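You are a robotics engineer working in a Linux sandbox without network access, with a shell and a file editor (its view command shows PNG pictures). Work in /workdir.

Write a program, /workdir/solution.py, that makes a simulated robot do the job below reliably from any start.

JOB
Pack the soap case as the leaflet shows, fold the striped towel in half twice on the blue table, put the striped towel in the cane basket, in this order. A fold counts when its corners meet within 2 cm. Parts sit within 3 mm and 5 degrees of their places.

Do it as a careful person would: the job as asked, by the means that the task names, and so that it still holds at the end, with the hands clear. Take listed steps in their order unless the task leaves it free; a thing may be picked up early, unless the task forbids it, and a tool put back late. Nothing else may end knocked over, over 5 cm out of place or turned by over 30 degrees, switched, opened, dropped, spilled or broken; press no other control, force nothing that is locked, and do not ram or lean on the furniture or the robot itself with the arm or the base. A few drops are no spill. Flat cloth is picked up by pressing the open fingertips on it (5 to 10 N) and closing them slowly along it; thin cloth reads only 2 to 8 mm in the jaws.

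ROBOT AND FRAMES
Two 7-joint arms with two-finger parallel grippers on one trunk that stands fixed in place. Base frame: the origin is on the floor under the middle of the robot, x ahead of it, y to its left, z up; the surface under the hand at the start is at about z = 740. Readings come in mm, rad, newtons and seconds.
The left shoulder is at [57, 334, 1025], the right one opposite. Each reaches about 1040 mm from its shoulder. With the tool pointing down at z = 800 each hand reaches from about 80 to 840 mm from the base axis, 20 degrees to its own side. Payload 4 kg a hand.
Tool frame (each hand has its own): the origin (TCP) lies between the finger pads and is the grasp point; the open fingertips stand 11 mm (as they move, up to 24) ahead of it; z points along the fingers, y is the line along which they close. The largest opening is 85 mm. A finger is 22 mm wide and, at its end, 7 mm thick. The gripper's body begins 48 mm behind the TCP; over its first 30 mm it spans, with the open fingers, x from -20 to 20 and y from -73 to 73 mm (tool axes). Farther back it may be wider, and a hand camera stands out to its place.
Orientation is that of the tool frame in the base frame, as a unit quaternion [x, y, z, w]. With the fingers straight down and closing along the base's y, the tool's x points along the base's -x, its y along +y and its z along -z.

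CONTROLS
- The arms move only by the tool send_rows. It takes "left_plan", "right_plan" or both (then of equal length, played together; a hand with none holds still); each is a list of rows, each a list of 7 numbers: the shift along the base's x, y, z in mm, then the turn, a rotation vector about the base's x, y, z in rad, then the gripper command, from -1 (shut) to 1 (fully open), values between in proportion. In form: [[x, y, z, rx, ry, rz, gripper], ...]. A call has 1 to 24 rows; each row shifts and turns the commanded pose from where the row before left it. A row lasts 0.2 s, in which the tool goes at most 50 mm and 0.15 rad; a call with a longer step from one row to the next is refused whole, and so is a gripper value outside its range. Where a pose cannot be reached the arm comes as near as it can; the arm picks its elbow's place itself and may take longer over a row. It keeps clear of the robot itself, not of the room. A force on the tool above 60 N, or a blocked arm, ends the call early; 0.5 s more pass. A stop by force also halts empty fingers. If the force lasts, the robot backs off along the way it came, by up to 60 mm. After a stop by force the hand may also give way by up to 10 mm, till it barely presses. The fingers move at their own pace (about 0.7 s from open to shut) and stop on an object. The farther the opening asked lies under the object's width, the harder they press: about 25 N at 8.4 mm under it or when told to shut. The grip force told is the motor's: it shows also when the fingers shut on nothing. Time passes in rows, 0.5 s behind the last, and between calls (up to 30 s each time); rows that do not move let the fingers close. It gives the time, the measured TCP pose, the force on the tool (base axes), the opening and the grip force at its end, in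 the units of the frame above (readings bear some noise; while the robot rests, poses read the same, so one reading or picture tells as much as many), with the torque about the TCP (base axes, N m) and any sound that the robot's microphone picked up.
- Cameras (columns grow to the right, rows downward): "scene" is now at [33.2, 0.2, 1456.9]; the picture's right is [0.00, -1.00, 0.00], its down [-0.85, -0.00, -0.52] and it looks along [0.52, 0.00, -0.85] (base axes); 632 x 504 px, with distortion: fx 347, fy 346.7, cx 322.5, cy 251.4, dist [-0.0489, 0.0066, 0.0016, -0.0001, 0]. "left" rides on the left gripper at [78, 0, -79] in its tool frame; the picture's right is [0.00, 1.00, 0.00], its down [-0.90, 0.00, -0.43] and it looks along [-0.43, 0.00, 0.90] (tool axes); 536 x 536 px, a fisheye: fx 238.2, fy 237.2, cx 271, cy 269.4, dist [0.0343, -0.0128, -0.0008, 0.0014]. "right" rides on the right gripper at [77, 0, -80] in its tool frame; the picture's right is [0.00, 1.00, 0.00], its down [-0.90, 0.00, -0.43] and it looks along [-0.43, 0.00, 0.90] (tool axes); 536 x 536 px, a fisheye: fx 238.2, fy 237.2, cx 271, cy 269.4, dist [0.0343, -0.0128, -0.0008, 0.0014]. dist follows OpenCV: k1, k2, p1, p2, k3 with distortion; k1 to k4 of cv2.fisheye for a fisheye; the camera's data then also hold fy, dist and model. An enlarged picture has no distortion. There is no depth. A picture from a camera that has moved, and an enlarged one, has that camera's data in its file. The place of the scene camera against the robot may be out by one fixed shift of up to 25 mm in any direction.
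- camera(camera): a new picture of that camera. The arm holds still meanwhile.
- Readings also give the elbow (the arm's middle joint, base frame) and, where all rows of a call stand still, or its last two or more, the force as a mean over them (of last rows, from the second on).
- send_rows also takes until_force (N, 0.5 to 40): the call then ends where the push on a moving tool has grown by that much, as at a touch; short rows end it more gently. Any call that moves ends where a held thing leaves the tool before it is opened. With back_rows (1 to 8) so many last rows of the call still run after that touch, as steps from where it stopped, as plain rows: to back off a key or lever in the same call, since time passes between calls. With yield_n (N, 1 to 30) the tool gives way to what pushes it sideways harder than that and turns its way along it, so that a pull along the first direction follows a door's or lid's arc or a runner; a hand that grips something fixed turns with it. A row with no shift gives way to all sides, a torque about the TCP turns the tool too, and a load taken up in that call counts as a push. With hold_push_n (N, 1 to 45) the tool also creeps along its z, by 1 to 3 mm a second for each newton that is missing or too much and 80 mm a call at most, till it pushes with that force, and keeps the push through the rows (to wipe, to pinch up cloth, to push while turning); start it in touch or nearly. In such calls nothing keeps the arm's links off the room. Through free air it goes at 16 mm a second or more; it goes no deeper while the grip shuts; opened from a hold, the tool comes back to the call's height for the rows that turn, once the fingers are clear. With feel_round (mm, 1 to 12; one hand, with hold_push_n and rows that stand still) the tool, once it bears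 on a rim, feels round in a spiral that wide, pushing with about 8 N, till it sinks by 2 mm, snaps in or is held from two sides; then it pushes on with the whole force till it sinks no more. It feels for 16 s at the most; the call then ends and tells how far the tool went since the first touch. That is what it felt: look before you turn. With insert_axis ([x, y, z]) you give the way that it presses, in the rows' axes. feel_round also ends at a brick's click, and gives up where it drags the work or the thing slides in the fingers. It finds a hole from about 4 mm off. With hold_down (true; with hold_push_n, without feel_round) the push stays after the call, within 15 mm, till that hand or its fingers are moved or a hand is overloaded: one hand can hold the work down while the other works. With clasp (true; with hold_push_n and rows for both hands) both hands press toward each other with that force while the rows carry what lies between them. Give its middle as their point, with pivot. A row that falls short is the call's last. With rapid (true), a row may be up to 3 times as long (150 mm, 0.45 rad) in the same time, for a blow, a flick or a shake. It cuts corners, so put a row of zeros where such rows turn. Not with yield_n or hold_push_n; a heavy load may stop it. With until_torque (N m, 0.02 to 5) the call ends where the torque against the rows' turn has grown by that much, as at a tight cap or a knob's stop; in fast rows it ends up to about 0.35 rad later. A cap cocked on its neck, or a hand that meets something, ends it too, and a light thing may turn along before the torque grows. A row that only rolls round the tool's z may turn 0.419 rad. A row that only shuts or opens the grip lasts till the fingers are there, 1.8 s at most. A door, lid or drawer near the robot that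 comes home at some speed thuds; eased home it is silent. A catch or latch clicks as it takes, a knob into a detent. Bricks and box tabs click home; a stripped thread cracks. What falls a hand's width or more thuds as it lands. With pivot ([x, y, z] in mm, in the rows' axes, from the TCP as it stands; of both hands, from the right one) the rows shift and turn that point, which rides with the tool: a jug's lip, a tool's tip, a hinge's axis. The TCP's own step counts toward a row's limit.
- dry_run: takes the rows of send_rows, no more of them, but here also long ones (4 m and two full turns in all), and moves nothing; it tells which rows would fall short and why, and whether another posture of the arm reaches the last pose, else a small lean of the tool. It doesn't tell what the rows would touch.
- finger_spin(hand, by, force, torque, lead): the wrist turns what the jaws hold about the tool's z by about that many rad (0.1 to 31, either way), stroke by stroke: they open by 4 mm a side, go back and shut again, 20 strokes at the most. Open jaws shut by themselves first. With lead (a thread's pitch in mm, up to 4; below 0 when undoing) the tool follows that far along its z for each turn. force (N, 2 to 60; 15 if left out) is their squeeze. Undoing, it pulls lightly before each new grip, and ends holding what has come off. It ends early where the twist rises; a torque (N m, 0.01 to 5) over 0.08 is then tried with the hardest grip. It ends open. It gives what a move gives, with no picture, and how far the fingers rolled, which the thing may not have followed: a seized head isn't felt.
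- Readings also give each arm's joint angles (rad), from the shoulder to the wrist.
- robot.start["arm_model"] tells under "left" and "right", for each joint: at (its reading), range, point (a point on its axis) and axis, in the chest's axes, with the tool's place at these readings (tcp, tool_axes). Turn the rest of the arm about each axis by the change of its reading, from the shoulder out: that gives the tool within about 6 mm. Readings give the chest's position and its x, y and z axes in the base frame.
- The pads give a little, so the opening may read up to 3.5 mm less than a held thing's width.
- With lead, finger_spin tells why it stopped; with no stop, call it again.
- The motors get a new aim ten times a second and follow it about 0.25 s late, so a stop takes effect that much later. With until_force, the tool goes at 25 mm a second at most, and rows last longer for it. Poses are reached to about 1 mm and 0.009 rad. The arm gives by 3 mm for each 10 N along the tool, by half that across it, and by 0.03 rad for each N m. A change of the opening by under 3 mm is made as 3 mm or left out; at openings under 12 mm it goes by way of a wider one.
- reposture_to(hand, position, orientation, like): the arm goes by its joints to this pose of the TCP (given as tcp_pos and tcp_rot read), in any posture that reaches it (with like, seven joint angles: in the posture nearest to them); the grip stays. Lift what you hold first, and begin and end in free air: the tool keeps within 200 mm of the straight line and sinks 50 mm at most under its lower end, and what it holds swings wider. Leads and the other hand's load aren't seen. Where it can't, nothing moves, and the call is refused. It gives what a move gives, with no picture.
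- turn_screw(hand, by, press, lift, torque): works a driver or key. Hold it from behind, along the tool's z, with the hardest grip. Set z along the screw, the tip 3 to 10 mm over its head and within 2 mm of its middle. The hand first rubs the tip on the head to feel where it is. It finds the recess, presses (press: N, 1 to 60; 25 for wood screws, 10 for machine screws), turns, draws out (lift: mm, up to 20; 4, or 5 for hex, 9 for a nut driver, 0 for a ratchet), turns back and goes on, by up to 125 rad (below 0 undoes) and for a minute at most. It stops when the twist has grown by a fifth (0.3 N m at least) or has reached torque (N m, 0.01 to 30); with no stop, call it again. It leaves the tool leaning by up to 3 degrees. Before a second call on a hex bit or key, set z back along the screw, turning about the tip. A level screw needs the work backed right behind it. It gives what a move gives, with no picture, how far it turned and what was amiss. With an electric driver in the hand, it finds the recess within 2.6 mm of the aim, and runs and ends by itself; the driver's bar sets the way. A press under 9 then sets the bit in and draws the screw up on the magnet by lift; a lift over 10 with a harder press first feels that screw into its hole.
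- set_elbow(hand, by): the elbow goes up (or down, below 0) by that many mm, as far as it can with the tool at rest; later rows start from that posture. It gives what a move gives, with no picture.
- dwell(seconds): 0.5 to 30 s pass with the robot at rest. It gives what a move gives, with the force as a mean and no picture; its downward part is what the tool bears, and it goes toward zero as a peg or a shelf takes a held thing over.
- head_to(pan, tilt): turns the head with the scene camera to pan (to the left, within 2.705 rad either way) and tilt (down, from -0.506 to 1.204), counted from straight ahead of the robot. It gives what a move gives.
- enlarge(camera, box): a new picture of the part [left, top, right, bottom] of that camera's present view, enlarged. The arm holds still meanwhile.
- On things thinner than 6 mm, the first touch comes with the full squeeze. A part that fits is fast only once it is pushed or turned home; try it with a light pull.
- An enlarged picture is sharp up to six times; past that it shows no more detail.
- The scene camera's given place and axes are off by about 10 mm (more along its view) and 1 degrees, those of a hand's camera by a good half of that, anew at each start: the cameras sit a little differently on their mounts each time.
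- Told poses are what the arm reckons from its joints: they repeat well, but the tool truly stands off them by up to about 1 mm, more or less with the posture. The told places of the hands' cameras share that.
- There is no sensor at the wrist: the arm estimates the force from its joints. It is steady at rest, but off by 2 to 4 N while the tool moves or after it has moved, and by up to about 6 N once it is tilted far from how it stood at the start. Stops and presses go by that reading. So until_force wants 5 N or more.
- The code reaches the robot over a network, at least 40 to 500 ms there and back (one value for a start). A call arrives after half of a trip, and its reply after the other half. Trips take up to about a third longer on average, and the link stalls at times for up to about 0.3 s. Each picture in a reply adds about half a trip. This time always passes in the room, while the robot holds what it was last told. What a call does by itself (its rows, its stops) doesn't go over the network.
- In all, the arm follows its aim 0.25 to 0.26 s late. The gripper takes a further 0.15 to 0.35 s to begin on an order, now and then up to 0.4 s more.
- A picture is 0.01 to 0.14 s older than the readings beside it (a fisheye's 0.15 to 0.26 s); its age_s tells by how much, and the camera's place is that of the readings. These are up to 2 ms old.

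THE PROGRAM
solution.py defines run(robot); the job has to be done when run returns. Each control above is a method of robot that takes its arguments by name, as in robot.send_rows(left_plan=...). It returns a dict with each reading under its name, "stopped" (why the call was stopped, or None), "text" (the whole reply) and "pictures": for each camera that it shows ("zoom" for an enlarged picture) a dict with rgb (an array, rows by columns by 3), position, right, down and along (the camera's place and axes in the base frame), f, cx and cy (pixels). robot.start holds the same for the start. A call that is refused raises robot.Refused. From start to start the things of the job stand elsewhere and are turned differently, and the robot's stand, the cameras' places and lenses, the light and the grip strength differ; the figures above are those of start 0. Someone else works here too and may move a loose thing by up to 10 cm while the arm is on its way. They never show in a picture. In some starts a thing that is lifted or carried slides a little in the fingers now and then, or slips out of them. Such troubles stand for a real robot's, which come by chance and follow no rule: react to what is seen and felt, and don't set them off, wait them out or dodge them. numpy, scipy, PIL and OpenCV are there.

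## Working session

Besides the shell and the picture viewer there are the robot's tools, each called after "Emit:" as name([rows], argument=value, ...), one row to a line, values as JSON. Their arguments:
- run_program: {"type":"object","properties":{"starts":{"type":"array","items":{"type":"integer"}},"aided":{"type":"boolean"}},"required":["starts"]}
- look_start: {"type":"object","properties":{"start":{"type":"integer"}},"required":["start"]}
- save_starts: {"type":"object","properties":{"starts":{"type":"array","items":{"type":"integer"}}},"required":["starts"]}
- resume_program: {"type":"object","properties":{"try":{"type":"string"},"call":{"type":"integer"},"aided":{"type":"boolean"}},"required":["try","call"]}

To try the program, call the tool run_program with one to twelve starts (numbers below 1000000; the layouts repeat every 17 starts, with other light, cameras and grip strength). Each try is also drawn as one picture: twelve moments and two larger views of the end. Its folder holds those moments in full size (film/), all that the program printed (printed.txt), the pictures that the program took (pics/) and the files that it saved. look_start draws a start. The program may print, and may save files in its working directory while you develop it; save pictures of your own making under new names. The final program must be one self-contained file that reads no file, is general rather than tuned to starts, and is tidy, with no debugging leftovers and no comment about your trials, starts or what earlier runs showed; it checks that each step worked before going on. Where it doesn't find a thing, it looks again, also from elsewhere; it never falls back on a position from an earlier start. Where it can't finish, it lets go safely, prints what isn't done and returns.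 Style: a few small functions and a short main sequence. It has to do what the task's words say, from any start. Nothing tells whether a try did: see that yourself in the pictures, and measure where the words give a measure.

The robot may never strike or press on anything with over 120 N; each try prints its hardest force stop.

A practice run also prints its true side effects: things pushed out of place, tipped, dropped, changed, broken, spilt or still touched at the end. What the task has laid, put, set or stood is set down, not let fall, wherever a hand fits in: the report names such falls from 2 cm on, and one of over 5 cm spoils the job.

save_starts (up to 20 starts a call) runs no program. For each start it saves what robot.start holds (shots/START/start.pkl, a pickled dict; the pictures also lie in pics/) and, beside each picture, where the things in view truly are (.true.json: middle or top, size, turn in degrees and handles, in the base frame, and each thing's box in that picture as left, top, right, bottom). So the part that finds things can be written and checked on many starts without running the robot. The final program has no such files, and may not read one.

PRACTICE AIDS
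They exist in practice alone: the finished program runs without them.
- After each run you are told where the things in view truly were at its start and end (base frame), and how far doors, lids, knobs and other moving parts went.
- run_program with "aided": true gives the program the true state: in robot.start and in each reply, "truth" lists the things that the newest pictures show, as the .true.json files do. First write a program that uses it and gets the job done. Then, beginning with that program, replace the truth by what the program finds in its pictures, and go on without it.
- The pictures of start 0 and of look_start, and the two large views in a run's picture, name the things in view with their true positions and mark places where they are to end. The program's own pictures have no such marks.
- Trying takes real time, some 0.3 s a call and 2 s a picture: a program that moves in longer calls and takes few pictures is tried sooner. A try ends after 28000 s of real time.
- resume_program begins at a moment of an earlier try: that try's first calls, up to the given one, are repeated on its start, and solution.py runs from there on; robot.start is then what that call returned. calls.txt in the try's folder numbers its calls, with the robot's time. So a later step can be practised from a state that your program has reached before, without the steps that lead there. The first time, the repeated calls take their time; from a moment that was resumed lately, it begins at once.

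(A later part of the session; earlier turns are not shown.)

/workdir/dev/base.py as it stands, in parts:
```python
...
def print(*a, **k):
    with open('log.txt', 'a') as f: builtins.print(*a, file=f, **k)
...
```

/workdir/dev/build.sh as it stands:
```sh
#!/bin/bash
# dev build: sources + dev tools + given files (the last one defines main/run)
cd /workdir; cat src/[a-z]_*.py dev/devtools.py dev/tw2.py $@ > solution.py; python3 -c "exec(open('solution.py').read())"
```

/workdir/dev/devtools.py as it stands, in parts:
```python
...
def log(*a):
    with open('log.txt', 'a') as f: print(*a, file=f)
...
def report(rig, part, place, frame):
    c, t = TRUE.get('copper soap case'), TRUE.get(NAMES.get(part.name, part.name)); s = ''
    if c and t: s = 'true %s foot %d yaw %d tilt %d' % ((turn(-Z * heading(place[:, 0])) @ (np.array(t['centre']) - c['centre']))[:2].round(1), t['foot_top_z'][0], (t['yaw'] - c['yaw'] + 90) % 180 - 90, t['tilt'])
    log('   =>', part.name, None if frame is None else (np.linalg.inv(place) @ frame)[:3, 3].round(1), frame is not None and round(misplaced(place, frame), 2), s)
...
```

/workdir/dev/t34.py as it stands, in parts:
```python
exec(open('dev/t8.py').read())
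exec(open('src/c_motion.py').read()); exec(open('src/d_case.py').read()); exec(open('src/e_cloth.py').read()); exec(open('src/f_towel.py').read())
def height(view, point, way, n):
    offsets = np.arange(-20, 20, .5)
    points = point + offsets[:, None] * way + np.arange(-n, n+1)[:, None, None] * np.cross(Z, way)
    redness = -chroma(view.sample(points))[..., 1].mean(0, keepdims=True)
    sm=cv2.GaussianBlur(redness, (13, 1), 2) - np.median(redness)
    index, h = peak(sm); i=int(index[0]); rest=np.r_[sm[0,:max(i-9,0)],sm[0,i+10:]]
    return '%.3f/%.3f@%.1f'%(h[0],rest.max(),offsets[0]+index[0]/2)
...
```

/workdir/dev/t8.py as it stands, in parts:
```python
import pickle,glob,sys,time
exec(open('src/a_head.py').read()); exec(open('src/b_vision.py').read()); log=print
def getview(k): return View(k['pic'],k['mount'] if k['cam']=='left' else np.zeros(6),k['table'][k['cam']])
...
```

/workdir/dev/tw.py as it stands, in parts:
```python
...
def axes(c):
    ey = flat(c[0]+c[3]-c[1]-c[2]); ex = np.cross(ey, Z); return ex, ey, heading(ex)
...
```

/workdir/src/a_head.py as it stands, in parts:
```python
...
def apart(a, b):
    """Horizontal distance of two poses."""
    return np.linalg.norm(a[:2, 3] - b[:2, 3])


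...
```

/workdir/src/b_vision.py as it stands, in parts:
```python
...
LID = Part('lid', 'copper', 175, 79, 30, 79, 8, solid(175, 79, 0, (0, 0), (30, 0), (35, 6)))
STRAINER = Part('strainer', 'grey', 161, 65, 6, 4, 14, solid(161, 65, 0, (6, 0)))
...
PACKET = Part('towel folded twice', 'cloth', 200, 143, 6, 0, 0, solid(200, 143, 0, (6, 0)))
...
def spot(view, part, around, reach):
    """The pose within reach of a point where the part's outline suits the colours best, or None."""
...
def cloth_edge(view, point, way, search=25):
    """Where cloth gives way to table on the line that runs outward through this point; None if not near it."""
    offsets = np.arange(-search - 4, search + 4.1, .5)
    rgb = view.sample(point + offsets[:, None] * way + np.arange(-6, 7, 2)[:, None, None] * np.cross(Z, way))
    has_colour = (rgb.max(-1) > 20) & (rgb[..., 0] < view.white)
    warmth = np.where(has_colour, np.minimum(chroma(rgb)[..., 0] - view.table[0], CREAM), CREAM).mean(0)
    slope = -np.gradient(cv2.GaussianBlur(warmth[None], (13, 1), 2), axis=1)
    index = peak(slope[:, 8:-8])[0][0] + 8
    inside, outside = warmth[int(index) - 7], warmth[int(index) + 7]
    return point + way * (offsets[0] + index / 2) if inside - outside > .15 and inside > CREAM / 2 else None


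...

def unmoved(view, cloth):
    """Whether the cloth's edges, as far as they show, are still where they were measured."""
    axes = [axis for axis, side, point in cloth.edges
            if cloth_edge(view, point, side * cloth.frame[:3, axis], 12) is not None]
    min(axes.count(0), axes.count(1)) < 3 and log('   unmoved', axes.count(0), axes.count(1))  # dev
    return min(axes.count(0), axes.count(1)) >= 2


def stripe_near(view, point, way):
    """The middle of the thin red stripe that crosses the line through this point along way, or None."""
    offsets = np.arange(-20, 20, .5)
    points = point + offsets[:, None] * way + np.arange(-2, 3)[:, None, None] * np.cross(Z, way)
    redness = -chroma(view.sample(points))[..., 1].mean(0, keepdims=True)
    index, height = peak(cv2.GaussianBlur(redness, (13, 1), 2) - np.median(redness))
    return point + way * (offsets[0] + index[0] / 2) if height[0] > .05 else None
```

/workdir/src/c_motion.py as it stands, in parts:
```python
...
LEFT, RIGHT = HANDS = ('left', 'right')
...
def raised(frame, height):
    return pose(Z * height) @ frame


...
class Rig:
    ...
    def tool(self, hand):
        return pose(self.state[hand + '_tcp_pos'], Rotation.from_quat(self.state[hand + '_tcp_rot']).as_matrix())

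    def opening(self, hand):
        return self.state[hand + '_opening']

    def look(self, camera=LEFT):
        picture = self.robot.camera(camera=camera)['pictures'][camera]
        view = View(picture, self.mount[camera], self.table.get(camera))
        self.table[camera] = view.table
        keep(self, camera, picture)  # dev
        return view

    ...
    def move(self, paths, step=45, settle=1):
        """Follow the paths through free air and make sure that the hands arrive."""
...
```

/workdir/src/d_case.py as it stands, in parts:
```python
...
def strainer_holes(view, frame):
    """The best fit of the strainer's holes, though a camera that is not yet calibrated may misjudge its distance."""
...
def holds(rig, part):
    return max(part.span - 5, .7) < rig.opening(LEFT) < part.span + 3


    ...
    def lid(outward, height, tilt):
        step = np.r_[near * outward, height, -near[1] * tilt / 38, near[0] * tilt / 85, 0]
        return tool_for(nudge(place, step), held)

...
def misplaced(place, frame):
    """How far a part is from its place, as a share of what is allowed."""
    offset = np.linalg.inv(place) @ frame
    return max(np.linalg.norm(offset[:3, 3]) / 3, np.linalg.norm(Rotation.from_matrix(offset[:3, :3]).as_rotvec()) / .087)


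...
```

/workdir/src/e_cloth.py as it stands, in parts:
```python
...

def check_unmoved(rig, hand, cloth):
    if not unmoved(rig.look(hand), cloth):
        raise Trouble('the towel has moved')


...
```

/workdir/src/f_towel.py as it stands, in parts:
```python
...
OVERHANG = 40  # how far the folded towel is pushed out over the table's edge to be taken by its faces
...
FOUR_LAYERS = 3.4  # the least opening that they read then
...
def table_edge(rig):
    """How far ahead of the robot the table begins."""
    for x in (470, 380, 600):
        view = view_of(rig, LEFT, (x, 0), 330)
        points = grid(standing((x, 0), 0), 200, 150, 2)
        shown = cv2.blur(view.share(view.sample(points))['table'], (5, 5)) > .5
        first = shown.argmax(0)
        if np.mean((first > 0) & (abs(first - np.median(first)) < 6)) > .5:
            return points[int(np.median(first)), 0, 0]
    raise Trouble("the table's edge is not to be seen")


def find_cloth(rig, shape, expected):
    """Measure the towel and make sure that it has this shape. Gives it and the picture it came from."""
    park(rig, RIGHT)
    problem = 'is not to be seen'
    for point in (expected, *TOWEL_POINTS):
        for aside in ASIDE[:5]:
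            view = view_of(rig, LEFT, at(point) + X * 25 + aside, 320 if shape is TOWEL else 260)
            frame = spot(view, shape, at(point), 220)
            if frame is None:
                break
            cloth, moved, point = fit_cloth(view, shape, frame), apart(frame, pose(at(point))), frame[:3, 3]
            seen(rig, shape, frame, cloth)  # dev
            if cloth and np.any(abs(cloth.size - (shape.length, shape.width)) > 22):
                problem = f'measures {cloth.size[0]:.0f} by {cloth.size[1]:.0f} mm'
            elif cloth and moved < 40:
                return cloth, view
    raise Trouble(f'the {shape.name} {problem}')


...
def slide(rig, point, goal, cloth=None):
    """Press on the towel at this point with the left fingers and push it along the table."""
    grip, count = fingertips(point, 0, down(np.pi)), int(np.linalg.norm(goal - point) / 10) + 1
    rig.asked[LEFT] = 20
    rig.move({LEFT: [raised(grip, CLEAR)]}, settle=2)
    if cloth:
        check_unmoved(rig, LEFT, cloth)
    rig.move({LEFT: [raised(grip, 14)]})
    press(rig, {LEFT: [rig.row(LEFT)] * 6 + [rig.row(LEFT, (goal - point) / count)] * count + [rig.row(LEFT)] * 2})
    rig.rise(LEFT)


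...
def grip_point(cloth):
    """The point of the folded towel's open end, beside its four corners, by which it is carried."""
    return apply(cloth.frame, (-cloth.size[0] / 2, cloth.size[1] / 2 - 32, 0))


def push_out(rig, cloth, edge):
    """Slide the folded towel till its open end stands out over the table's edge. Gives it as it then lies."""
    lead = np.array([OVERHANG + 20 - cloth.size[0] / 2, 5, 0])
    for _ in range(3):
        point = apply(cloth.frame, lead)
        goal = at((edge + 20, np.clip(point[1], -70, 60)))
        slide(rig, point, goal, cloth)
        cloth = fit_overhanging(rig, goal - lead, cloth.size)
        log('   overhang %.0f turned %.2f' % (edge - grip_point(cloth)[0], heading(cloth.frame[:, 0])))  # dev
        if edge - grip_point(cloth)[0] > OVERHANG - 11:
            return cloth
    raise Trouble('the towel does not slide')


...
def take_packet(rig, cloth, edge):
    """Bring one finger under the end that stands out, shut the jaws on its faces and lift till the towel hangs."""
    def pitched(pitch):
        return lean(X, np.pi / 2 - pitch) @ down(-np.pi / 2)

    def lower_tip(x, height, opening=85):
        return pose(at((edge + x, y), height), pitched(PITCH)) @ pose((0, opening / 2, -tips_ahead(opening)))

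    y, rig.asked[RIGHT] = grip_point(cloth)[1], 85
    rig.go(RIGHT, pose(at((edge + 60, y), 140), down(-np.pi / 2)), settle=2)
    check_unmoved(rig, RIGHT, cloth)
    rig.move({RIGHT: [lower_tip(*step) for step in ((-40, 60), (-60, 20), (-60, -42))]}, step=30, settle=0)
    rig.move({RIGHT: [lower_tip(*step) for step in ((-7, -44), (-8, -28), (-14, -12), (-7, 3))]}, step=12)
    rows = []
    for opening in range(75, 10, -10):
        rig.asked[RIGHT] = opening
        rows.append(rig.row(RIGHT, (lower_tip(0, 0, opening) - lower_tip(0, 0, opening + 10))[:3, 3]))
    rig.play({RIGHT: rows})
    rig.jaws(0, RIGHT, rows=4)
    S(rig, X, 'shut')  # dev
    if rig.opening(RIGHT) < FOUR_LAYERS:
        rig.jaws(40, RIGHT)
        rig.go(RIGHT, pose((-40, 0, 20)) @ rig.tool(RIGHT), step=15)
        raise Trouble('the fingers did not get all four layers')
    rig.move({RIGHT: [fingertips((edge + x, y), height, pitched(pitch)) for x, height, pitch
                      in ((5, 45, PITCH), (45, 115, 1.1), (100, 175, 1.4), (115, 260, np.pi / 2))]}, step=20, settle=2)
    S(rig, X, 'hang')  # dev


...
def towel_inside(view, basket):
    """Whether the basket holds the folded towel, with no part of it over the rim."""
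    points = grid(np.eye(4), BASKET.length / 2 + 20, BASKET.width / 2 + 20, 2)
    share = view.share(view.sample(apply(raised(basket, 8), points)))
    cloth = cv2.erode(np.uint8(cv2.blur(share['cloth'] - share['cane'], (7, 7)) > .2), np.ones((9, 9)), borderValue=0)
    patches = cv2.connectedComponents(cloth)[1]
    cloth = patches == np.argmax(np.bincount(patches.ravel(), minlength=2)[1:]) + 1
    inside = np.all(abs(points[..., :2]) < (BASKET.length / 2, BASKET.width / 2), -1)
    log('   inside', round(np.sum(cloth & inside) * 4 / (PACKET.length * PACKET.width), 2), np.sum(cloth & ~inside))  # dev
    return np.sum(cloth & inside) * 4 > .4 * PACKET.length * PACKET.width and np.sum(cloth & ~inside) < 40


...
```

```bash
cd /workdir; python3 - <<'E'
s=open('src/b_vision.py').read()
s=s.replace("if height[0] > .05 else None","if height[0] > .028 else None")
s=s.replace('''def unmoved(view, cloth):
    """Whether the cloth's edges, as far as they show, are still where they were measured."""''','''def unmoved(view, cloth, margin):
    """Whether the cloth's edges, as far as they show, are still within a margin of where they were measured."""''').replace("side * cloth.frame[:3, axis], 12) is not None]","side * cloth.frame[:3, axis], margin) is not None]").replace("min(axes.count(0), axes.count(1)) < 3 and","min(axes.count(0), axes.count(1)) < len(cloth.edges) / 5 and")
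open('src/b_vision.py','w').write(s)
s=open('src/e_cloth.py').read()
s=s.replace('''def check_unmoved(rig, hand, cloth):
    if not unmoved(rig.look(hand), cloth):''','''def check_unmoved(rig, hand, cloth, margin=12):
    if not unmoved(rig.look(hand), cloth, margin):''')
open('src/e_cloth.py','w').write(s)
s=open('src/f_towel.py').read()
s=s.replace("check_unmoved(rig, RIGHT, cloth)","check_unmoved(rig, RIGHT, cloth, 28)").replace("        check_unmoved(rig, LEFT, cloth)\n    rig.move({LEFT: [raised(grip, 14)]})","        check_unmoved(rig, LEFT, cloth, 20)\n    rig.move({LEFT: [raised(grip, 14)]})")
open('src/f_towel.py','w').write(s)
E
sed -n 1,35p src/b_vision.py; sed -n '105,/^def cloth_edge/p' src/b_vision.py
```

```text
# ---------------------------------------------------------------- the things

# A part's frame lies in the middle of its underside, with x along its length. top is the height at which its footprint
# shows, span its width between the jaws and tips how high above its underside the fingers end.
Part = namedtuple('Part', 'name colour length width top span tips hull')
SOAP = solid(33, 52, 4, (0, 4), (1.2, 1.2), (4, 0), (30, 0), (32.8, 1.2), (34, 4))
CASE = Part('soap case', 'copper', 175, 79, 28, 0, 0, solid(175, 79, 0, (0, 0), (20.5, 0), (32, 3.5)))
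LID = Part('lid', 'copper', 175, 79, 30, 79, 8, solid(175, 79, 0, (0, 0), (30, 0), (35, 6)))
STRAINER = Part('strainer', 'grey', 161, 65, 6, 4, 14, solid(161, 65, 0, (6, 0)))
LAUREL = Part('laurel soap', 'green', 33, 52, 28, 52, 23.5, SOAP)
ROSE = Part('rose soap', 'pink', 33, 52, 28, 52, 23.5, SOAP)
PUMICE = Part('pumice stone', 'grey', 40, 40, 26, 40, 16, solid(40, 40, 20, (0, 3), (8, 0), (26, 0), (34, 3.3)))
HENNA = Part('henna pot', 'gold', 30, 30, 33, 30, 17, solid(30, 30, 15, (0, 2.3), (2, 1.3), (27, 0), (32, 0), (35, 2)))
TOWEL = Part('towel', 'cloth', 283, 401, 1, 0, 0, solid(283, 401, 0, (1, 0)))
STRIP = Part('towel folded once', 'cloth', 142, 408, 3, 0, 0, solid(142, 408, 0, (3, 0)))
PACKET = Part('towel folded twice', 'cloth', 200, 143, 6, 0, 0, solid(200, 143, 0, (6, 0)))
BASKET = Part('basket', 'cane', 290, 216, 38, 0, 0, solid(290, 216, 12, (38, 0)))
HOLES = np.array([(side * (11 + 9.8 * i), 11.16 * j, 6) for side in (1, -1) for i in range(7) for j in range(-2, 3)])

# The leaflet: each part, in order, with its place in the case.
LEAFLET = ((STRAINER, (0, 0, 4)), (LAUREL, (-61.5, 0, 10)), (ROSE, (-22, 0, 10)), (PUMICE, (25, 0, 10)),
           (HENNA, (63.3, 0, 10)), (LID, (0, 0, 22)))
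RIM = 32

# Warmth and greenness (see chroma) of each material, counted from those of the table top.
COLOURS = {'table': (0, 0), 'grey': (.48, -.02), 'copper': (1.2, -.08), 'green': (.82, .2), 'pink': (.68, -.22),
           'gold': (1.34, .22), 'teal': (-.7, .3), 'red': (1.2, -.42), 'bleached': (.42, -.14)}
CANE, CREAM = (.9, .05), .5
COLOUR_SPREAD = (.2, .08)


# ---------------------------------------------------------------- seeing

Cloth = namedtuple('Cloth', 'frame size edges')

def grid(frame, half_x, half_y, step):
    """Points in a frame's xy plane; rows run along its x."""
    x, y = np.meshgrid(np.arange(-half_x, half_x + 1e-6, step), np.arange(-half_y, half_y + 1e-6, step), indexing='ij')
    return apply(frame, np.stack([x, y, 0 * x], -1))


def silhouette(view, hull, frame):
    """Points of a convex model that form its outline in the view, and the outline's outward directions on the table."""
    hull = np.array(hull, float)
    shadow = view.cast(apply(frame, hull))
    order = cv2.convexHull(np.float32(shadow[:, :2]), returnPoints=False).ravel()
    corners, sides = hull[order], np.roll(shadow[order], -1, 0) - shadow[order]
    lengths = np.linalg.norm(sides, axis=1)
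    places = np.interp((np.arange(160) + .5) / 160 * lengths.sum(), np.r_[0, lengths.cumsum()], np.arange(len(order) + 1))
    side = places.astype(int)
    points = corners[side] + (places - side)[:, None] * (np.roll(corners, -1, 0) - corners)[side]
    return points, np.cross(sides[side] / lengths[side, None], Z)


def spot(view, part, around, reach):
    """The pose within reach of a point where the part's outline suits the colours best, or None."""
    step = 2 if part.width < 100 else 4
    half = step * int((np.hypot(part.length, part.width) / 2 + 32) / step)
    points = grid(standing(around, 0, part.top), reach + half, reach + half, step)
    share = view.share(view.sample(points))
    own = share[part.colour]
    if part in (CASE, LID, STRAINER, HENNA):
        own = np.maximum(own, share['glare'] * np.clip(cv2.blur(own, (17, 17)) * 20, 0, 1))
    extra = 0 * own
    if part.colour == 'copper':
        knob = np.clip(cv2.blur(share['gold'], (21, 21)) * 7, 0, 1)
        extra = (knob - 1 if part is LID else -knob) * .6
        own = own + share['gold']
    best = (.75, None)
    for yaw in np.arange(0, np.pi, np.pi / 30) if part.length != part.width else [0]:
        edge, normals = (a[::4] for a in silhouette(view, part.hull, standing(around, yaw)))
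        edge = view.cast(apply(standing(around, yaw), edge), part.top)
        outside = (grid(standing(around, 0), half, half, step) @ normals.T - (edge * normals).sum(1)).max(-1)
        inner = (outside < -1) & (outside > (-8 if part is CASE else -99))
        ring = (outside > 2) & (outside < 12)
        inner, ring = (np.float32(m / m.sum()) for m in (inner, ring))
        score = cv2.filter2D(own, -1, inner - ring / 2) + cv2.filter2D(share['table'], -1, (ring - inner) / 2) + extra
        score[np.abs(points[..., :2] - around[:2]).max(-1) > reach] = 0
        index = np.unravel_index(score.argmax(), score.shape)
        if score[index] > best[0]:
            best = score[index], standing(points[index], wrap(yaw, np.pi))
    spot.score = best[0]  # dev
    return best[1]


def peak(curves):
    """Place and height of each row's maximum, between samples."""
    rows, index = np.arange(len(curves)), curves[:, 1:-1].argmax(1) + 1
    a, b, c = (curves[rows, index + k] for k in (-1, 0, 1))
    return index + np.clip((a - c) / np.minimum(2 * (a - 2 * b + c), -1e-9), -1, 1), b


def varied(frame, free, values):
    step = np.zeros(6)
    step[list(free)] = values
    return nudge(frame, step)


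def trace(view, part, frame, free=(0, 1, 5), searches=(8, 4, 2, 1.5), shown=None, on_table=True):
    """Fit the part's outline to the picture's edges. Gives the pose and the share of the outline that was met.

    free lists the steps of nudge() that may change; shown picks the model points that nothing hides."""
    free = [k for k in free if k != 5 or part.length != part.width]
    scale = np.array([1 if k < 3 else .02 for k in free])
    for search in searches:
        points, normals = silhouette(view, part.hull, frame)
        if shown:
            points, normals = points[shown(points)], normals[shown(points)]
        start = view.cast(apply(frame, points))
        offsets = np.arange(-search - 1, search + 1.01, .25)
        colours = cv2.GaussianBlur(view.sample(start[:, None] + normals[:, None] * offsets[:, None]), (9, 1), 2)
        edges = -np.gradient(view.contrast(colours), axis=1) if on_table else np.linalg.norm(np.gradient(colours, axis=1), axis=2)
        index, strength = peak(edges)
        found, usual = offsets[0] + index * .25, max(np.median(strength), .3)
        weight = np.clip(strength / usual, 0, 1) * (abs(found) < search + .5)

        def moved(x):
            return ((view.cast(apply(varied(frame, free, x), points)) - start) * normals).sum(1)

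        if search > 5:
            shifts = np.zeros((len(offsets[::4]) ** 2, len(free) + 1))
            shifts[:, :2] = grid(np.eye(4), search + 1, search + 1, 1).reshape(-1, 3)[:, :2]
            slopes = np.array([moved(unit) for unit in np.eye(len(free))])
            columns = np.clip((shifts[:, :-1] @ slopes - offsets[0]) / .25 + .5, 0, len(offsets) - 1).astype(int)
            best = shifts[np.tanh(edges[np.arange(len(points)), columns] / usual).sum(1).argmax(), :-1]
        else:
            best = least_squares(lambda x: np.r_[(moved(x) - found) * weight, x / scale * .05], 0 * scale,
                                 loss='cauchy', f_scale=search / 4, x_scale=scale).x
        met, frame = np.mean((abs(moved(best) - found) < 1) & (weight > .3)), varied(frame, free, best)
    return frame, met


def by_colour(view, part, place):
    """The pose near this one at which the part's colour fills its outline best."""
    shifts, fits = grid(np.eye(4), 10, 10, 1).reshape(-1, 1, 3), []
    for yaw in np.linspace(-.3, .3, 7):
        frame = place @ pose(rotation=turn(Z * yaw))
        points, normals = (a[::4] for a in silhouette(view, part.hull, frame))
        shares = [view.share(view.sample(apply(frame, points) + shifts + normals * out))[part.colour] for out in range(-3, 4)]
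        score = (sum(shares[:3]) - sum(shares[4:])).mean(1)
        fits.append((score.max(), pose(shifts[score.argmax(), 0]) @ frame))
    return max(fits, key=lambda fit: fit[0])[1]


def by_circles(view, part, place):
    """The pose near this one at which both edges round the top of a round part show best."""
    shifts, score = grid(np.eye(4), 10, 10, .5).reshape(-1, 1, 3), 0
    spokes = np.array([turn(Z * angle) @ X for angle in np.arange(96) * np.pi / 48])
    for radius, _, height in part.hull[-72::36]:
        inner, outer = (view.sample(apply(place, shifts + spokes * (radius + out) + Z * height)) for out in (-.7, .7))
        steps = gaussian_filter1d(np.log((inner.clip(0) + 8) / (outer.clip(0) + 8)), 3, axis=1, mode='wrap')
        score = score + np.sqrt(np.linalg.norm(steps, axis=2)).mean(1)
    return place @ pose(shifts[score.argmax(), 0])


def find_holes(view, frame, search=4.0):
    """Model points and pixels of the strainer's holes that show near where this pose has them."""
    offsets = grid(np.eye(4), 7, 7, .5)
    model, pixels = [], []
    for hole in HOLES:
        patch = np.log(np.maximum(view.sample(apply(frame, hole + offsets)).mean(-1), 0) + 8)
        dark = cv2.GaussianBlur(patch, (0, 0), 4) - cv2.GaussianBlur(patch, (0, 0), 2)
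        i, j = np.unravel_index(np.where(abs(offsets).max(-1) <= search, dark, -1).argmax(), dark.shape)
        (u, v), _ = peak(np.array([dark[i - 1:i + 2, j], dark[i, j - 1:j + 2]]))
        if dark[i, j] > .04 and abs(offsets[i, j]).max() < search:
            model.append(hole)
            pixels.append(view.project(apply(frame, hole + offsets[i, j] + [(u - 1) / 2, (v - 1) / 2, 0])))
    return np.array(model).reshape(-1, 3), np.array(pixels).reshape(-1, 2)


def fit_holes(view, frame, free=(0, 1, 2, 3, 4, 5)):
    """The strainer's pose from its holes, with the holes that agree; None if too few do."""
    for search in (4.5, 2.5):
        model, pixels = find_holes(view, frame, search)
        if len(model) < 18:
            return None

        fit = least_squares(lambda x: (view.project(apply(varied(frame, free, x), model)) - pixels).ravel(),
                            np.zeros(len(free)), loss='cauchy', f_scale=search / 5, x_scale='jac')
        frame, good = varied(frame, free, fit.x), np.linalg.norm(fit.fun.reshape(-1, 2), axis=1) < 1
    return (frame, model[good], pixels[good]) if good.sum() >= 18 else None


def fit_mount(sightings):
    """How the camera truly sits on its hand, from (view, pose, holes, pixels) of the resting strainer."""
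    first = sightings[0][1]
    yaw = heading(first[:, 0])

    def misfit(x):
        errors = []
        for view, frame, model, pixels in sightings:
            same_way = standing(x[6:8], x[8] + np.pi * (frame[:3, 0] @ first[:3, 0] < 0))
            errors.append(view.project(apply(same_way, model), nudge(view.told, x[:6])) - pixels)
        return np.concatenate(errors).ravel()

    fit = least_squares(misfit, np.r_[np.zeros(6), first[:2, 3], yaw], x_scale='jac')
    fit_mount.x = fit.x  # dev
    return fit.x[:6], np.sqrt(np.mean(fit.fun ** 2))



def cloth_edge(view, point, way, search=25):
```

```bash
cd /workdir; cat src/d_case.py
```

```text
# ---------------------------------------------------------------- the soap case

SURVEY_POINTS = ((580, 300), (560, 450), (500, 150), (680, 330))
ASIDE = ((0, 0, 0), (0, 0, 0), (-45, 30, 10), (20, -55, 10), (-45, -45, 30), (30, 55, 30), (0, 0, 0))  # out of a lamp's glare


def above(frame):
    return camera_over(frame[:3, 3], 210, np.pi / 2)


def measure(view, part, around, reach):
    """The pose of a part that stands within reach of a point, or None."""
    frame = spot(view, part, around, reach)
    if frame is None:
        return None
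    frame, met = trace(view, part, frame)
    if part is STRAINER and strainer_holes(view, frame):
        return (fit_holes(view, frame, (0, 1, 5)) or [frame])[0]
    return frame if met > .5 else None


def strainer_holes(view, frame):
    """The best fit of the strainer's holes, though a camera that is not yet calibrated may misjudge its distance."""
    fits = []
    for nearer in (0, .07, -.07):
        start = trace(view, STRAINER, pose((view.frame - frame)[:3, 3] * nearer) @ frame)[0]
        fits.append(fit_holes(view, trace(view, STRAINER, start, range(6), (5, 3, 1.5))[0]))
        if fits[-1] and len(fits[-1][1]) > .9 * len(HOLES):
            break
    return max(filter(None, fits), key=lambda fit: len(fit[1]), default=None)


def survey(rig, known, needed):
    """Look over the parts from high up, from one place after another till the needed one shows."""
    rig.rise(LEFT)
    for point in SURVEY_POINTS:
        rig.go(LEFT, camera_over(point, 390, np.pi / 2), settle=2)
        view = rig.look()
        seen = {part.name: spot(view, part, at(view.frame[:3, 3]), 300) for part in (CASE, *(part for part, _ in LEAFLET))}
        known.update({name: frame for name, frame in seen.items() if frame is not None})
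        if seen[needed.name] is not None:
            return
    raise Trouble(f'the {needed.name} is not to be seen')


def locate(rig, known, part, vantage):
    """Measure a part from the tool pose that vantage gives for it, following it if it is no longer where it was."""
    for aside in ASIDE:
        if part.name not in known:
            survey(rig, known, part)
        before = known.pop(part.name)
        rig.go(LEFT, pose(aside) @ vantage(before), settle=2)
        view = rig.look()
        frame = measure(view, part, before[:3, 3], 30)
        if frame is None:
            frame = measure(view, part, before[:3, 3], 130)
        if frame is not None:
            known[part.name] = frame
            if apart(frame, before) < 20 and abs(wrap(heading(frame[:, 0]) - heading(before[:, 0]), np.pi)) < .25:
                return frame, view
    raise Trouble(f'the {part.name} could not be measured')


def calibrate(rig, known):
    """Find how the left camera sits on its hand by looking at the strainer's holes from three sides."""
    for _ in range(4):
        sightings = []
        for yaw, shift, height in ((1.6, (40, -30, 0), 200), (4.4, (0, 0, 0), 175), (3.0, (-10, 50, 0), 220)):
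            frame, view = locate(rig, known, STRAINER, lambda f: camera_over(f[:3, 3] + shift, height, yaw))
            holes = strainer_holes(view, frame)
            sightings += [(view, *holes)] if holes else []
        if len(sightings) == 3:
            mount, error = fit_mount(sightings)
            error > .2 and log('mount', error)  # dev
            if error < .45:
                rig.mount[LEFT] = mount
                known.clear()
                return
    raise Trouble("the hand's camera could not be calibrated")


def room_for_fingers(known, part, yaw):
    """The least gap between the open fingers round a part and the other parts."""
    centre = known[part.name][:3, 3]
    tips = [centre + turn(Z * yaw) @ (x, side * (part.span / 2 + 14), 0) for x in (-11, 11) for side in (1, -1)]
    gaps = [25]
    for other in (CASE, *(p for p, _ in LEAFLET)):
        if other is not part and other.name in known:
            local = abs(apply(np.linalg.inv(known[other.name]), tips))
            gaps.append(np.maximum(local[:, 0] - other.length / 2, local[:, 1] - other.width / 2).min())
    return min(gaps)


def grasp_pose(known, part, frame):
    """Where the tool takes a part. Far out it leans, which keeps the camera off the leaflet."""
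    if part.length == part.width:
        yaws = np.arange(.4, 3, .2)
    else:
        across = heading(frame[:, 0]) + np.pi / 2 * (part is STRAINER)
        yaws = [yaw for yaw in across % np.pi + np.array([0, np.pi]) if .2 < yaw < 5.6]
    far = frame[0, 3] > 680
    liked = np.pi if part is STRAINER else 1.0 if far else 1.8
    yaw = min(yaws, key=lambda a: abs(a - liked) - room_for_fingers({**known, part.name: frame}, part, a) / 5)
    pitch = .25 * (far and np.cos(yaw) < -.6 and part is not LID)
    rotation = in_reach(LEFT, pose(at(frame[:3, 3], 45), lean(down(yaw)[:, 0], pitch) @ down(yaw)))[:3, :3]
    tips = frame[:3, 3] + Z * (part.tips + 11 * abs(rotation[2, 0]))
    return pose(tips - rotation[:, 2] * tips_ahead(part.span), rotation)


def holds(rig, part):
    return max(part.span - 5, .7) < rig.opening(LEFT) < part.span + 3


def squared(held, part):
    """The pose in the hand once the jaws have centred the part and squared it to their pads."""
    up = held[:3, 2] * (1, 0, 1) / np.hypot(held[0, 2], held[2, 2])
    axes = (Y, np.cross(up, Y), up) if part is STRAINER else (np.cross(-Y, up), -Y, up)
    return pose(held[:3, 3] * (1, 0, 1), np.array(axes).T)


def grip(rig, part, frame, grasp):
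    """Come down round a part and shut the jaws. Gives its pose in the tool's frame."""
    rig.asked[LEFT] = min(85, max(part.span + 13, 30))
    rig.go(LEFT, raised(grasp, CLEAR - part.tips), raised(grasp, 44 - part.tips), step=35, settle=0)
    if rig.feel(LEFT, grasp) > 3:
        raise Trouble(f'the fingers met something on the way to the {part.name}')
    rig.jaws(0, LEFT, rows=4)
    log('   grip', rig.opening(LEFT), rig.state['left_grip_force'], (rig.tool(LEFT) - grasp)[:3, 3].round(1))  # dev
    if not holds(rig, part):
        raise Trouble(f'the {part.name} is not in the jaws')
    return squared(np.linalg.inv(rig.tool(LEFT)) @ frame, part)


def let_go(rig):
    rig.jaws(np.clip(rig.opening(LEFT) + 8, 20, 85), LEFT)
    rig.rise(LEFT, CLEAR + 45)


def seen_in_hand(rig, view, part, held):
    """The part's pose in the hand as the picture shows it, for it may have slid."""
    def shown(points):
        return points[:, 0] > 25 if part is LID else (abs(points[:, 0]) > 11) | (points[:, 2] < part.tips - 10)

    tool = rig.tool(LEFT)
    if not holds(rig, part):
        raise Trouble(f'the {part.name} has slipped out')
    if part is STRAINER:
        holes = fit_holes(view, tool @ held)
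        seen, met = (holes[0], 1) if holes else (None, 0)
    else:
        seen, met = trace(view, part, tool @ held, (0,), shown=shown, on_table=False)
    inhand(rig, part, tool @ held, tool @ held if seen is None else seen, met)  # dev
    if met < .3:
        raise Trouble(f'the {part.name} lies askew in the jaws')
    return np.linalg.inv(tool) @ seen


def case_axes(frame):
    """The case's frame with x toward the robot's right, as on the leaflet."""
    return frame if frame[1, 0] < 0 else frame @ pose(rotation=turn(Z * np.pi))


def by_holes(view, case):
    """The case's pose made finer by the holes of the strainer in it, if enough of them show."""
    holes = fit_holes(view, raised(case, 4), (0, 1, 5))
    return raised(holes[0], -4) if holes and apart(holes[0], case) < 2 else case


def find_case(rig, known, vantage, filled):
    """The case's pose and the picture it came from."""
    before = known.get(CASE.name)  # dev
    case, view = locate(rig, known, CASE, vantage)
    if filled:
        case = by_holes(view, case)
    else:
        case = trace(rig.closer(view, apply(case, CASE.hull)), CASE, case, searches=(1.5, 1))[0]
    known[CASE.name] = case_axes(case)
    note(rig, 'case', CASE, case, before)  # dev
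    return known[CASE.name], view


def tool_for(place, held):
    """The tool pose that puts a held part in its place; of the two ways round, the one that suits the wrist."""
    ways = [place @ pose(rotation=turn(Z * half)) @ np.linalg.inv(held) for half in (0, np.pi)]
    return min(ways, key=lambda tool: abs(hand_yaw(LEFT, tool) - 2.4))


def aim(rig, known, part, held):
    """Bring the held part near the case and look at both. Gives the case's pose and the pose in the hand."""
    def vantage(case):
        rotation = tool_for(case, held)[:3, :3]
        shift, height = (5, 180) if part is LID else (-15, 210)
        return pose(at(case[:3, 3] + flat(rotation[:, 0]) * shift, height) - rotation @ CAMERA, rotation)

    if part is not LID:
        case, view = find_case(rig, known, vantage, part is not STRAINER)
        return case, seen_in_hand(rig, view, part, held)
    case = known[CASE.name]
    rig.go(LEFT, vantage(case), settle=2)
    view, side = rig.look(), rig.tool(LEFT)[:3, 0] @ case[:3, 0]
    seen, met = trace(view, CASE, case, shown=lambda points: points[:, 0] * side > 30)
    log('   case under lid', (seen - case)[:2, 3].round(1), round(met, 2))  # dev
    if met < .6 or apart(seen, case) > 2:
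        raise Trouble('the soap case has moved')
    return case, seen_in_hand(rig, view, part, held)


def close_case(rig, place, held):
    """Hook one corner of the held lid over the case's rim, push the case into line with it and lower the rest."""
    near = np.sign(place[:3, :2].T @ (SHOULDER[LEFT] - place[:3, 3]))

    def lid(outward, height, tilt):
        step = np.r_[near * outward, height, -near[1] * tilt / 38, near[0] * tilt / 85, 0]
        return tool_for(nudge(place, step), held)

    rig.rise(LEFT, lid(0, 14, 0)[2, 3] - TABLE)
    rig.go(LEFT, lid(2.6, CLEAR - 22, 0), lid(2.6, 26, 4), step=30, settle=0)
    rig.feel(LEFT, lid(2.6, 4, 4), step=3)
    rim = 10 + (rig.tool(LEFT) - lid(2.6, 10, 4))[2, 3]
    log('   rim %.1f' % rim, (rig.tool(LEFT) - lid(2.6, 10, 4))[:2, 3].round(1), sound(rig))  # dev
    if not holds(rig, LID) or not 6 < rim < 17:
        raise Trouble("the lid does not meet the case's rim")
    path = [lid(2.6, rim + 2, 4), lid(-2.5, rim + 2, 4), lid(-3.5, rim - 3, 1.8), lid(-4, rim - 7, 0)]
    rig.play(rig.plan({LEFT: path}, 1.5, 0), until_force=15)
    rig.feel(LEFT, lid(-4, rim - 18, 0), step=1.5, force=10)
    log('   sunk %.1f' % (rig.tool(LEFT) - lid(-4, rim, 0))[2, 3], (rig.tool(LEFT) - lid(-4, rim, 0))[:2, 3].round(1))  # dev
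    if not -14 < (rig.tool(LEFT) - lid(-4, rim, 0))[2, 3] < -7.5:
        raise Trouble('the lid does not go over the rim')
    return pose(place[:3, :2] @ near * -3.5)


def insert(rig, part, place, held):
    """Lower the held part into its place, trying a little to each side if it meets the rim."""
    goal, depth = tool_for(place, held), TABLE + RIM - place[2, 3]
    rig.go(LEFT, raised(goal, depth + CLEAR - RIM), raised(goal, depth + 18), step=30, settle=0)
    for shift in ((0, 0), (1, 0), (-1, 0), (0, 1), (0, -1), (1, 1), (-1, -1), (1, -1), (-1, 1)):
        target = pose(place[:3, :2] @ shift * .8) @ goal
        rig.go(LEFT, raised(target, depth + 4), step=10, settle=0)
        missing = rig.feel(LEFT, raised(target, -1), step=3) - 1
        log('   down', shift, 'missing %.1f' % missing, (rig.tool(LEFT) - target)[:2, 3].round(1), sound(rig))  # dev
        if not holds(rig, part):
            return
        if missing < depth / 2:
            rig.feel(LEFT, raised(target, -8), step=1.5, force=6)
            return
    raise Trouble(f'the {part.name} does not go in')


def put_back(rig, part, grasp):
    """Set what the hand may still hold down where it was taken."""
    if holds(rig, part):
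        rig.rise(LEFT, grasp[2, 3] - TABLE + CLEAR)
        rig.go(LEFT, raised(grasp, CLEAR), raised(grasp, 20), step=30, settle=0)
        rig.feel(LEFT, raised(grasp, -3))
    let_go(rig)


def carry_in(rig, known, part, where):
    """Take a part from the table and set it in its place in the case."""
    rig.asked[LEFT] = min(85, max(part.span + 13, 30))
    frame, _ = locate(rig, known, part, lambda f: raised(grasp_pose(known, part, f), CLEAR + 5 - part.tips))
    note(rig, 'pick', part, frame)  # dev
    grasp = grasp_pose(known, part, frame)
    try:
        held = grip(rig, part, frame, grasp)
        rig.go(LEFT, raised(grasp, 12), raised(grasp, CLEAR), step=20, settle=0)
        case, held = aim(rig, known, part, held)
        if part is LID:
            known[CASE.name] = close_case(rig, case @ pose(where), held) @ case
        else:
            insert(rig, part, case @ pose(where), held)
    except Trouble:
        put_back(rig, part, grasp)
        raise
    let_go(rig)


def found_in_case(view, part, case, where):
    """The pose of a part that stands at or near its place in the case, or None."""
    place = case @ pose(where)
    if part is STRAINER:
        return (fit_holes(view, place) or [None])[0]
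    holes = find_holes(view, raised(case, 4), 1.5)[0]
    log('   holes under', np.sum(np.linalg.norm((holes - where)[:, :2], axis=1) < 16))  # dev
    if np.sum(np.linalg.norm((holes - where)[:, :2], axis=1) < 16) > 5:
        return None
    if part.length == part.width:
        frame = by_circles(view, part, place)
        met = trace(view, part, frame, searches=(1,), on_table=False)[1]
    else:
        frame, met = trace(view, part, by_colour(view, part, place), searches=(1.5, 1), on_table=False)
    share = view.share(view.sample(grid(raised(frame, part.top), 9, 9, 2)))
    own = np.maximum(share[part.colour], share['glare']).mean()
    log('   top', round(met, 2), round(own, 2)); found_in_case.q = met, own  # dev
    return frame if met + own > 1.2 else None


def lid_on_case(view, place):
    """The lid's place and its pose, or None. If it lies level at the right height, it has centred the case under it."""
    frame, met = max((trace(view, LID, nudge(place, (0, 0, height, 0, pitch, 0)), (0, 1, 2, 4, 5), (5, 3, 1.5))
                      for height, pitch in ((0, 0), (5, .06), (5, -.06), (10, 0))), key=lambda fit: fit[1])
    log('   lid', (np.linalg.inv(place) @ frame)[:3, 3].round(1), 'pitch %.1f met %.2f' % (np.degrees(frame[2, 0]), met))  # dev
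    if met < .6:
        return place, None
    return frame if -4 < frame[2, 3] - place[2, 3] < 2.8 and abs(frame[2, 0]) < .03 else place, frame


def inspect(rig, known, part, where):
    """Look straight down on the part's place. Gives that place and the part's pose, or None if it is not there."""
    for _ in range(3):
        before = known[CASE.name]
        rig.go(LEFT, camera_over(apply(before, where), 190, hand_yaw(LEFT, rig.tool(LEFT))), settle=2)
        view = rig.look()
        if part is LID:
            return lid_on_case(view, before @ pose(where))
        case, met = trace(view, CASE, before, searches=(3, 1.5))
        log('   case met', round(met, 2), round(apart(case, before), 1))  # dev
        if met > .55 and apart(case, before) < 2.5:
            known[CASE.name] = case = by_holes(view, case)
            note(rig, 'case', CASE, case, before)  # dev
            return case @ pose(where), found_in_case(view, part, case, where)
        find_case(rig, known, above, part is not STRAINER)
    raise Trouble('the soap case does not stay in its place')


def misplaced(place, frame):
    """How far a part is from its place, as a share of what is allowed."""
    offset = np.linalg.inv(place) @ frame
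    return max(np.linalg.norm(offset[:3, 3]) / 3, np.linalg.norm(Rotation.from_matrix(offset[:3, :3]).as_rotvec()) / .087)


def adjust(rig, part, frame, place):
    """Take a part that stands a little off in the case, with the fingertips above the rim, and set it right."""
    part = part._replace(tips=24) if part.span > 10 and part is not LID else part
    upright = pose(rotation=down(np.pi / 2 * (part is STRAINER))) @ pose(-Z * (part.tips + tips_ahead(part.span)))
    grasp = tool_for(frame, np.linalg.inv(upright))
    held = grip(rig, part, frame, grasp)
    if part is LID:
        close_case(rig, place, held)
    else:
        rig.go(LEFT, raised(grasp, 4), raised(tool_for(place, held), 4), step=4)
        rig.feel(LEFT, raised(tool_for(place, held), -3), step=1.5, force=6)
    let_go(rig)


def pack(rig, known, part, where):
    """Get one part into its place, looking each time how it has come to stand."""
    place = frame = None
    for attempt in range(6):
        try:
            if frame is None:
                carry_in(rig, known, part, where)
            else:
                adjust(rig, part, frame, place)
        except Trouble as trouble:
            print(f'Trying again: {trouble}.')
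            log('TROUBLE', trouble)  # dev
            let_go(rig)
            find_case(rig, known, above, part is not STRAINER)
        place, frame = inspect(rig, known, part, where)
        report(rig, part, place, frame)  # dev
        if frame is not None and misplaced(place, frame) < .5 + .08 * attempt:
            known.pop(part.name, None)
            return
    raise Trouble(f'the {part.name} is not in its place')


def pack_case(rig):
    known = {}
    calibrate(rig, known)
    survey(rig, known, CASE)
    for part, where in LEAFLET:
        pack(rig, known, part, where)
```

```bash
cd /workdir; python3 - <<'E'
s=open('src/b_vision.py').read()
s=s.replace("    spot.score = best[0]  # dev\n","    spot.score = best[0]; best[1] is None or margin('spot ' + part.name, best[0])  # dev\n")
s=s.replace("    return point + way * (offsets[0] + index[0] / 2) if height[0] > .028","    margin('stripe', height[0])  # dev\n    return point + way * (offsets[0] + index[0] / 2) if height[0] > .028")
s=s.replace("    return point + way * (offsets[0] + index / 2) if inside - outside","    margin('edge step', inside - outside); margin('edge inside', inside)  # dev\n    return point + way * (offsets[0] + index / 2) if inside - outside")
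s=s.replace("def unmoved(view, cloth, margin):","def unmoved(view, cloth, search):").replace("[:3, axis], margin) is not None]","[:3, axis], search) is not None]").replace("still within a margin of where","still within this search of where")
open('src/b_vision.py','w').write(s)
s=open('src/e_cloth.py').read()
s=s.replace("cloth, margin=12)","cloth, search=12)").replace("cloth, margin):","cloth, search):")
open('src/e_cloth.py','w').write(s)
s=open('src/d_case.py').read()
s=s.replace("    if part is STRAINER and strainer_holes(view, frame):\n","    margin('measure ' + part.name, met)  # dev\n    if part is STRAINER and strainer_holes(view, frame):\n")
s=s.replace("            error > .2 and log('mount', error)  # dev\n","            margin('mount', error)  # dev\n")
s=s.replace("    if met < .3:\n","    margin('inhand ' + part.name, met)  # dev\n    if met < .3:\n")
s=s.replace("    if met < .6 or apart(seen, case) > 2:\n","    margin('under lid met', met); margin('under lid apart', apart(seen, case))  # dev\n    if met < .6 or apart(seen, case) > 2:\n")
s=s.replace("    if not holds(rig, LID) or not 6 < rim < 17:\n","    margin('rim', rim)  # dev\n    if not holds(rig, LID) or not 6 < rim < 17:\n")
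s=s.replace("    if not -14 < (rig.tool","    margin('sunk', (rig.tool(LEFT) - lid(-4, rim, 0))[2, 3])  # dev\n    if not -14 < (rig.tool")
s=s.replace("    return frame if met + own > 1.2 else None\n","    margin('incase ' + part.name, met + own)  # dev\n    return frame if met + own > 1.2 else None\n")
s=s.replace("    if met < .6:\n        return place, None\n","    margin('lid met', met); margin('lid z', frame[2, 3] - place[2, 3]); margin('lid pitch', abs(frame[2, 0]))  # dev\n    if met < .6:\n        return place, None\n")
s=s.replace("        if met > .55 and apart(case, before) < 2.5:\n","        margin('case met', met)  # dev\n        if met > .55 and apart(case, before) < 2.5:\n")
s=s.replace("        report(rig, part, place, frame)  # dev\n","        report(rig, part, place, frame); frame is None or margin('misplaced ' + part.name, misplaced(place, frame))  # dev\n")
open('src/d_case.py','w').write(s)
s=open('src/f_towel.py').read()
s=s.replace("    if rig.opening(RIGHT) < FOUR_LAYERS:\n","    margin('four', rig.opening(RIGHT))  # dev\n    if rig.opening(RIGHT) < FOUR_LAYERS:\n")
s=s.replace("        if edge - grip_point(cloth)[0] > OVERHANG - 11:\n","        margin('overhang', edge - grip_point(cloth)[0])  # dev\n        if edge - grip_point(cloth)[0] > OVERHANG - 11:\n")
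s=s.replace("            if cloth and np.any(abs(cloth.size","            cloth and (margin('size ' + shape.name, abs(cloth.size - (shape.length, shape.width)).max()), margin('edges ' + shape.name, len(cloth.edges)))  # dev\n            if cloth and np.any(abs(cloth.size")
s=s.replace("    return np.sum(cloth & inside) * 4 >","    margin('inside', np.sum(cloth & inside) * 4 / (PACKET.length * PACKET.width)); margin('outside', np.sum(cloth & ~inside))  # dev\n    return np.sum(cloth & inside) * 4 >")
s=s.replace("        if np.mean((first > 0) & (abs","        margin('table edge', np.mean((first > 0) & (abs(first - np.median(first)) < 6)))  # dev\n        if np.mean((first > 0) & (abs")
open('src/f_towel.py','w').write(s)
E
cat >> dev/devtools.py <<'E'
def margin(name, value):
    with open('margins.txt', 'a') as f: print(name, '\t', float(value), file=f)
E
sed -i "s/log=print/log=print; margin=lambda *a: None/" dev/t8.py
cat > dev/mg.py <<'E'
import sys,glob,collections,numpy as np
D=collections.defaultdict(list)
for r in sys.argv[1:]:
    for f in glob.glob('/workdir/runs/%s_start*/margins.txt'%r):
        for l in open(f): n,v=l.split('\t'); D[n.strip()].append((float(v),f.split('start')[-1].split('/')[0]))
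for n in sorted(D):
    a=sorted(D[n]); v=np.array([x[0] for x in a]); print('%-26s n%d min %.2f(%s) 5%% %.2f med %.2f 95%% %.2f max %.2f(%s)'%(n,len(v),*a[0],*np.percentile(v,(5,50,95)),*a[-1]))
E
dev/build.sh dev/m4.py
```

```text
(no output)
```

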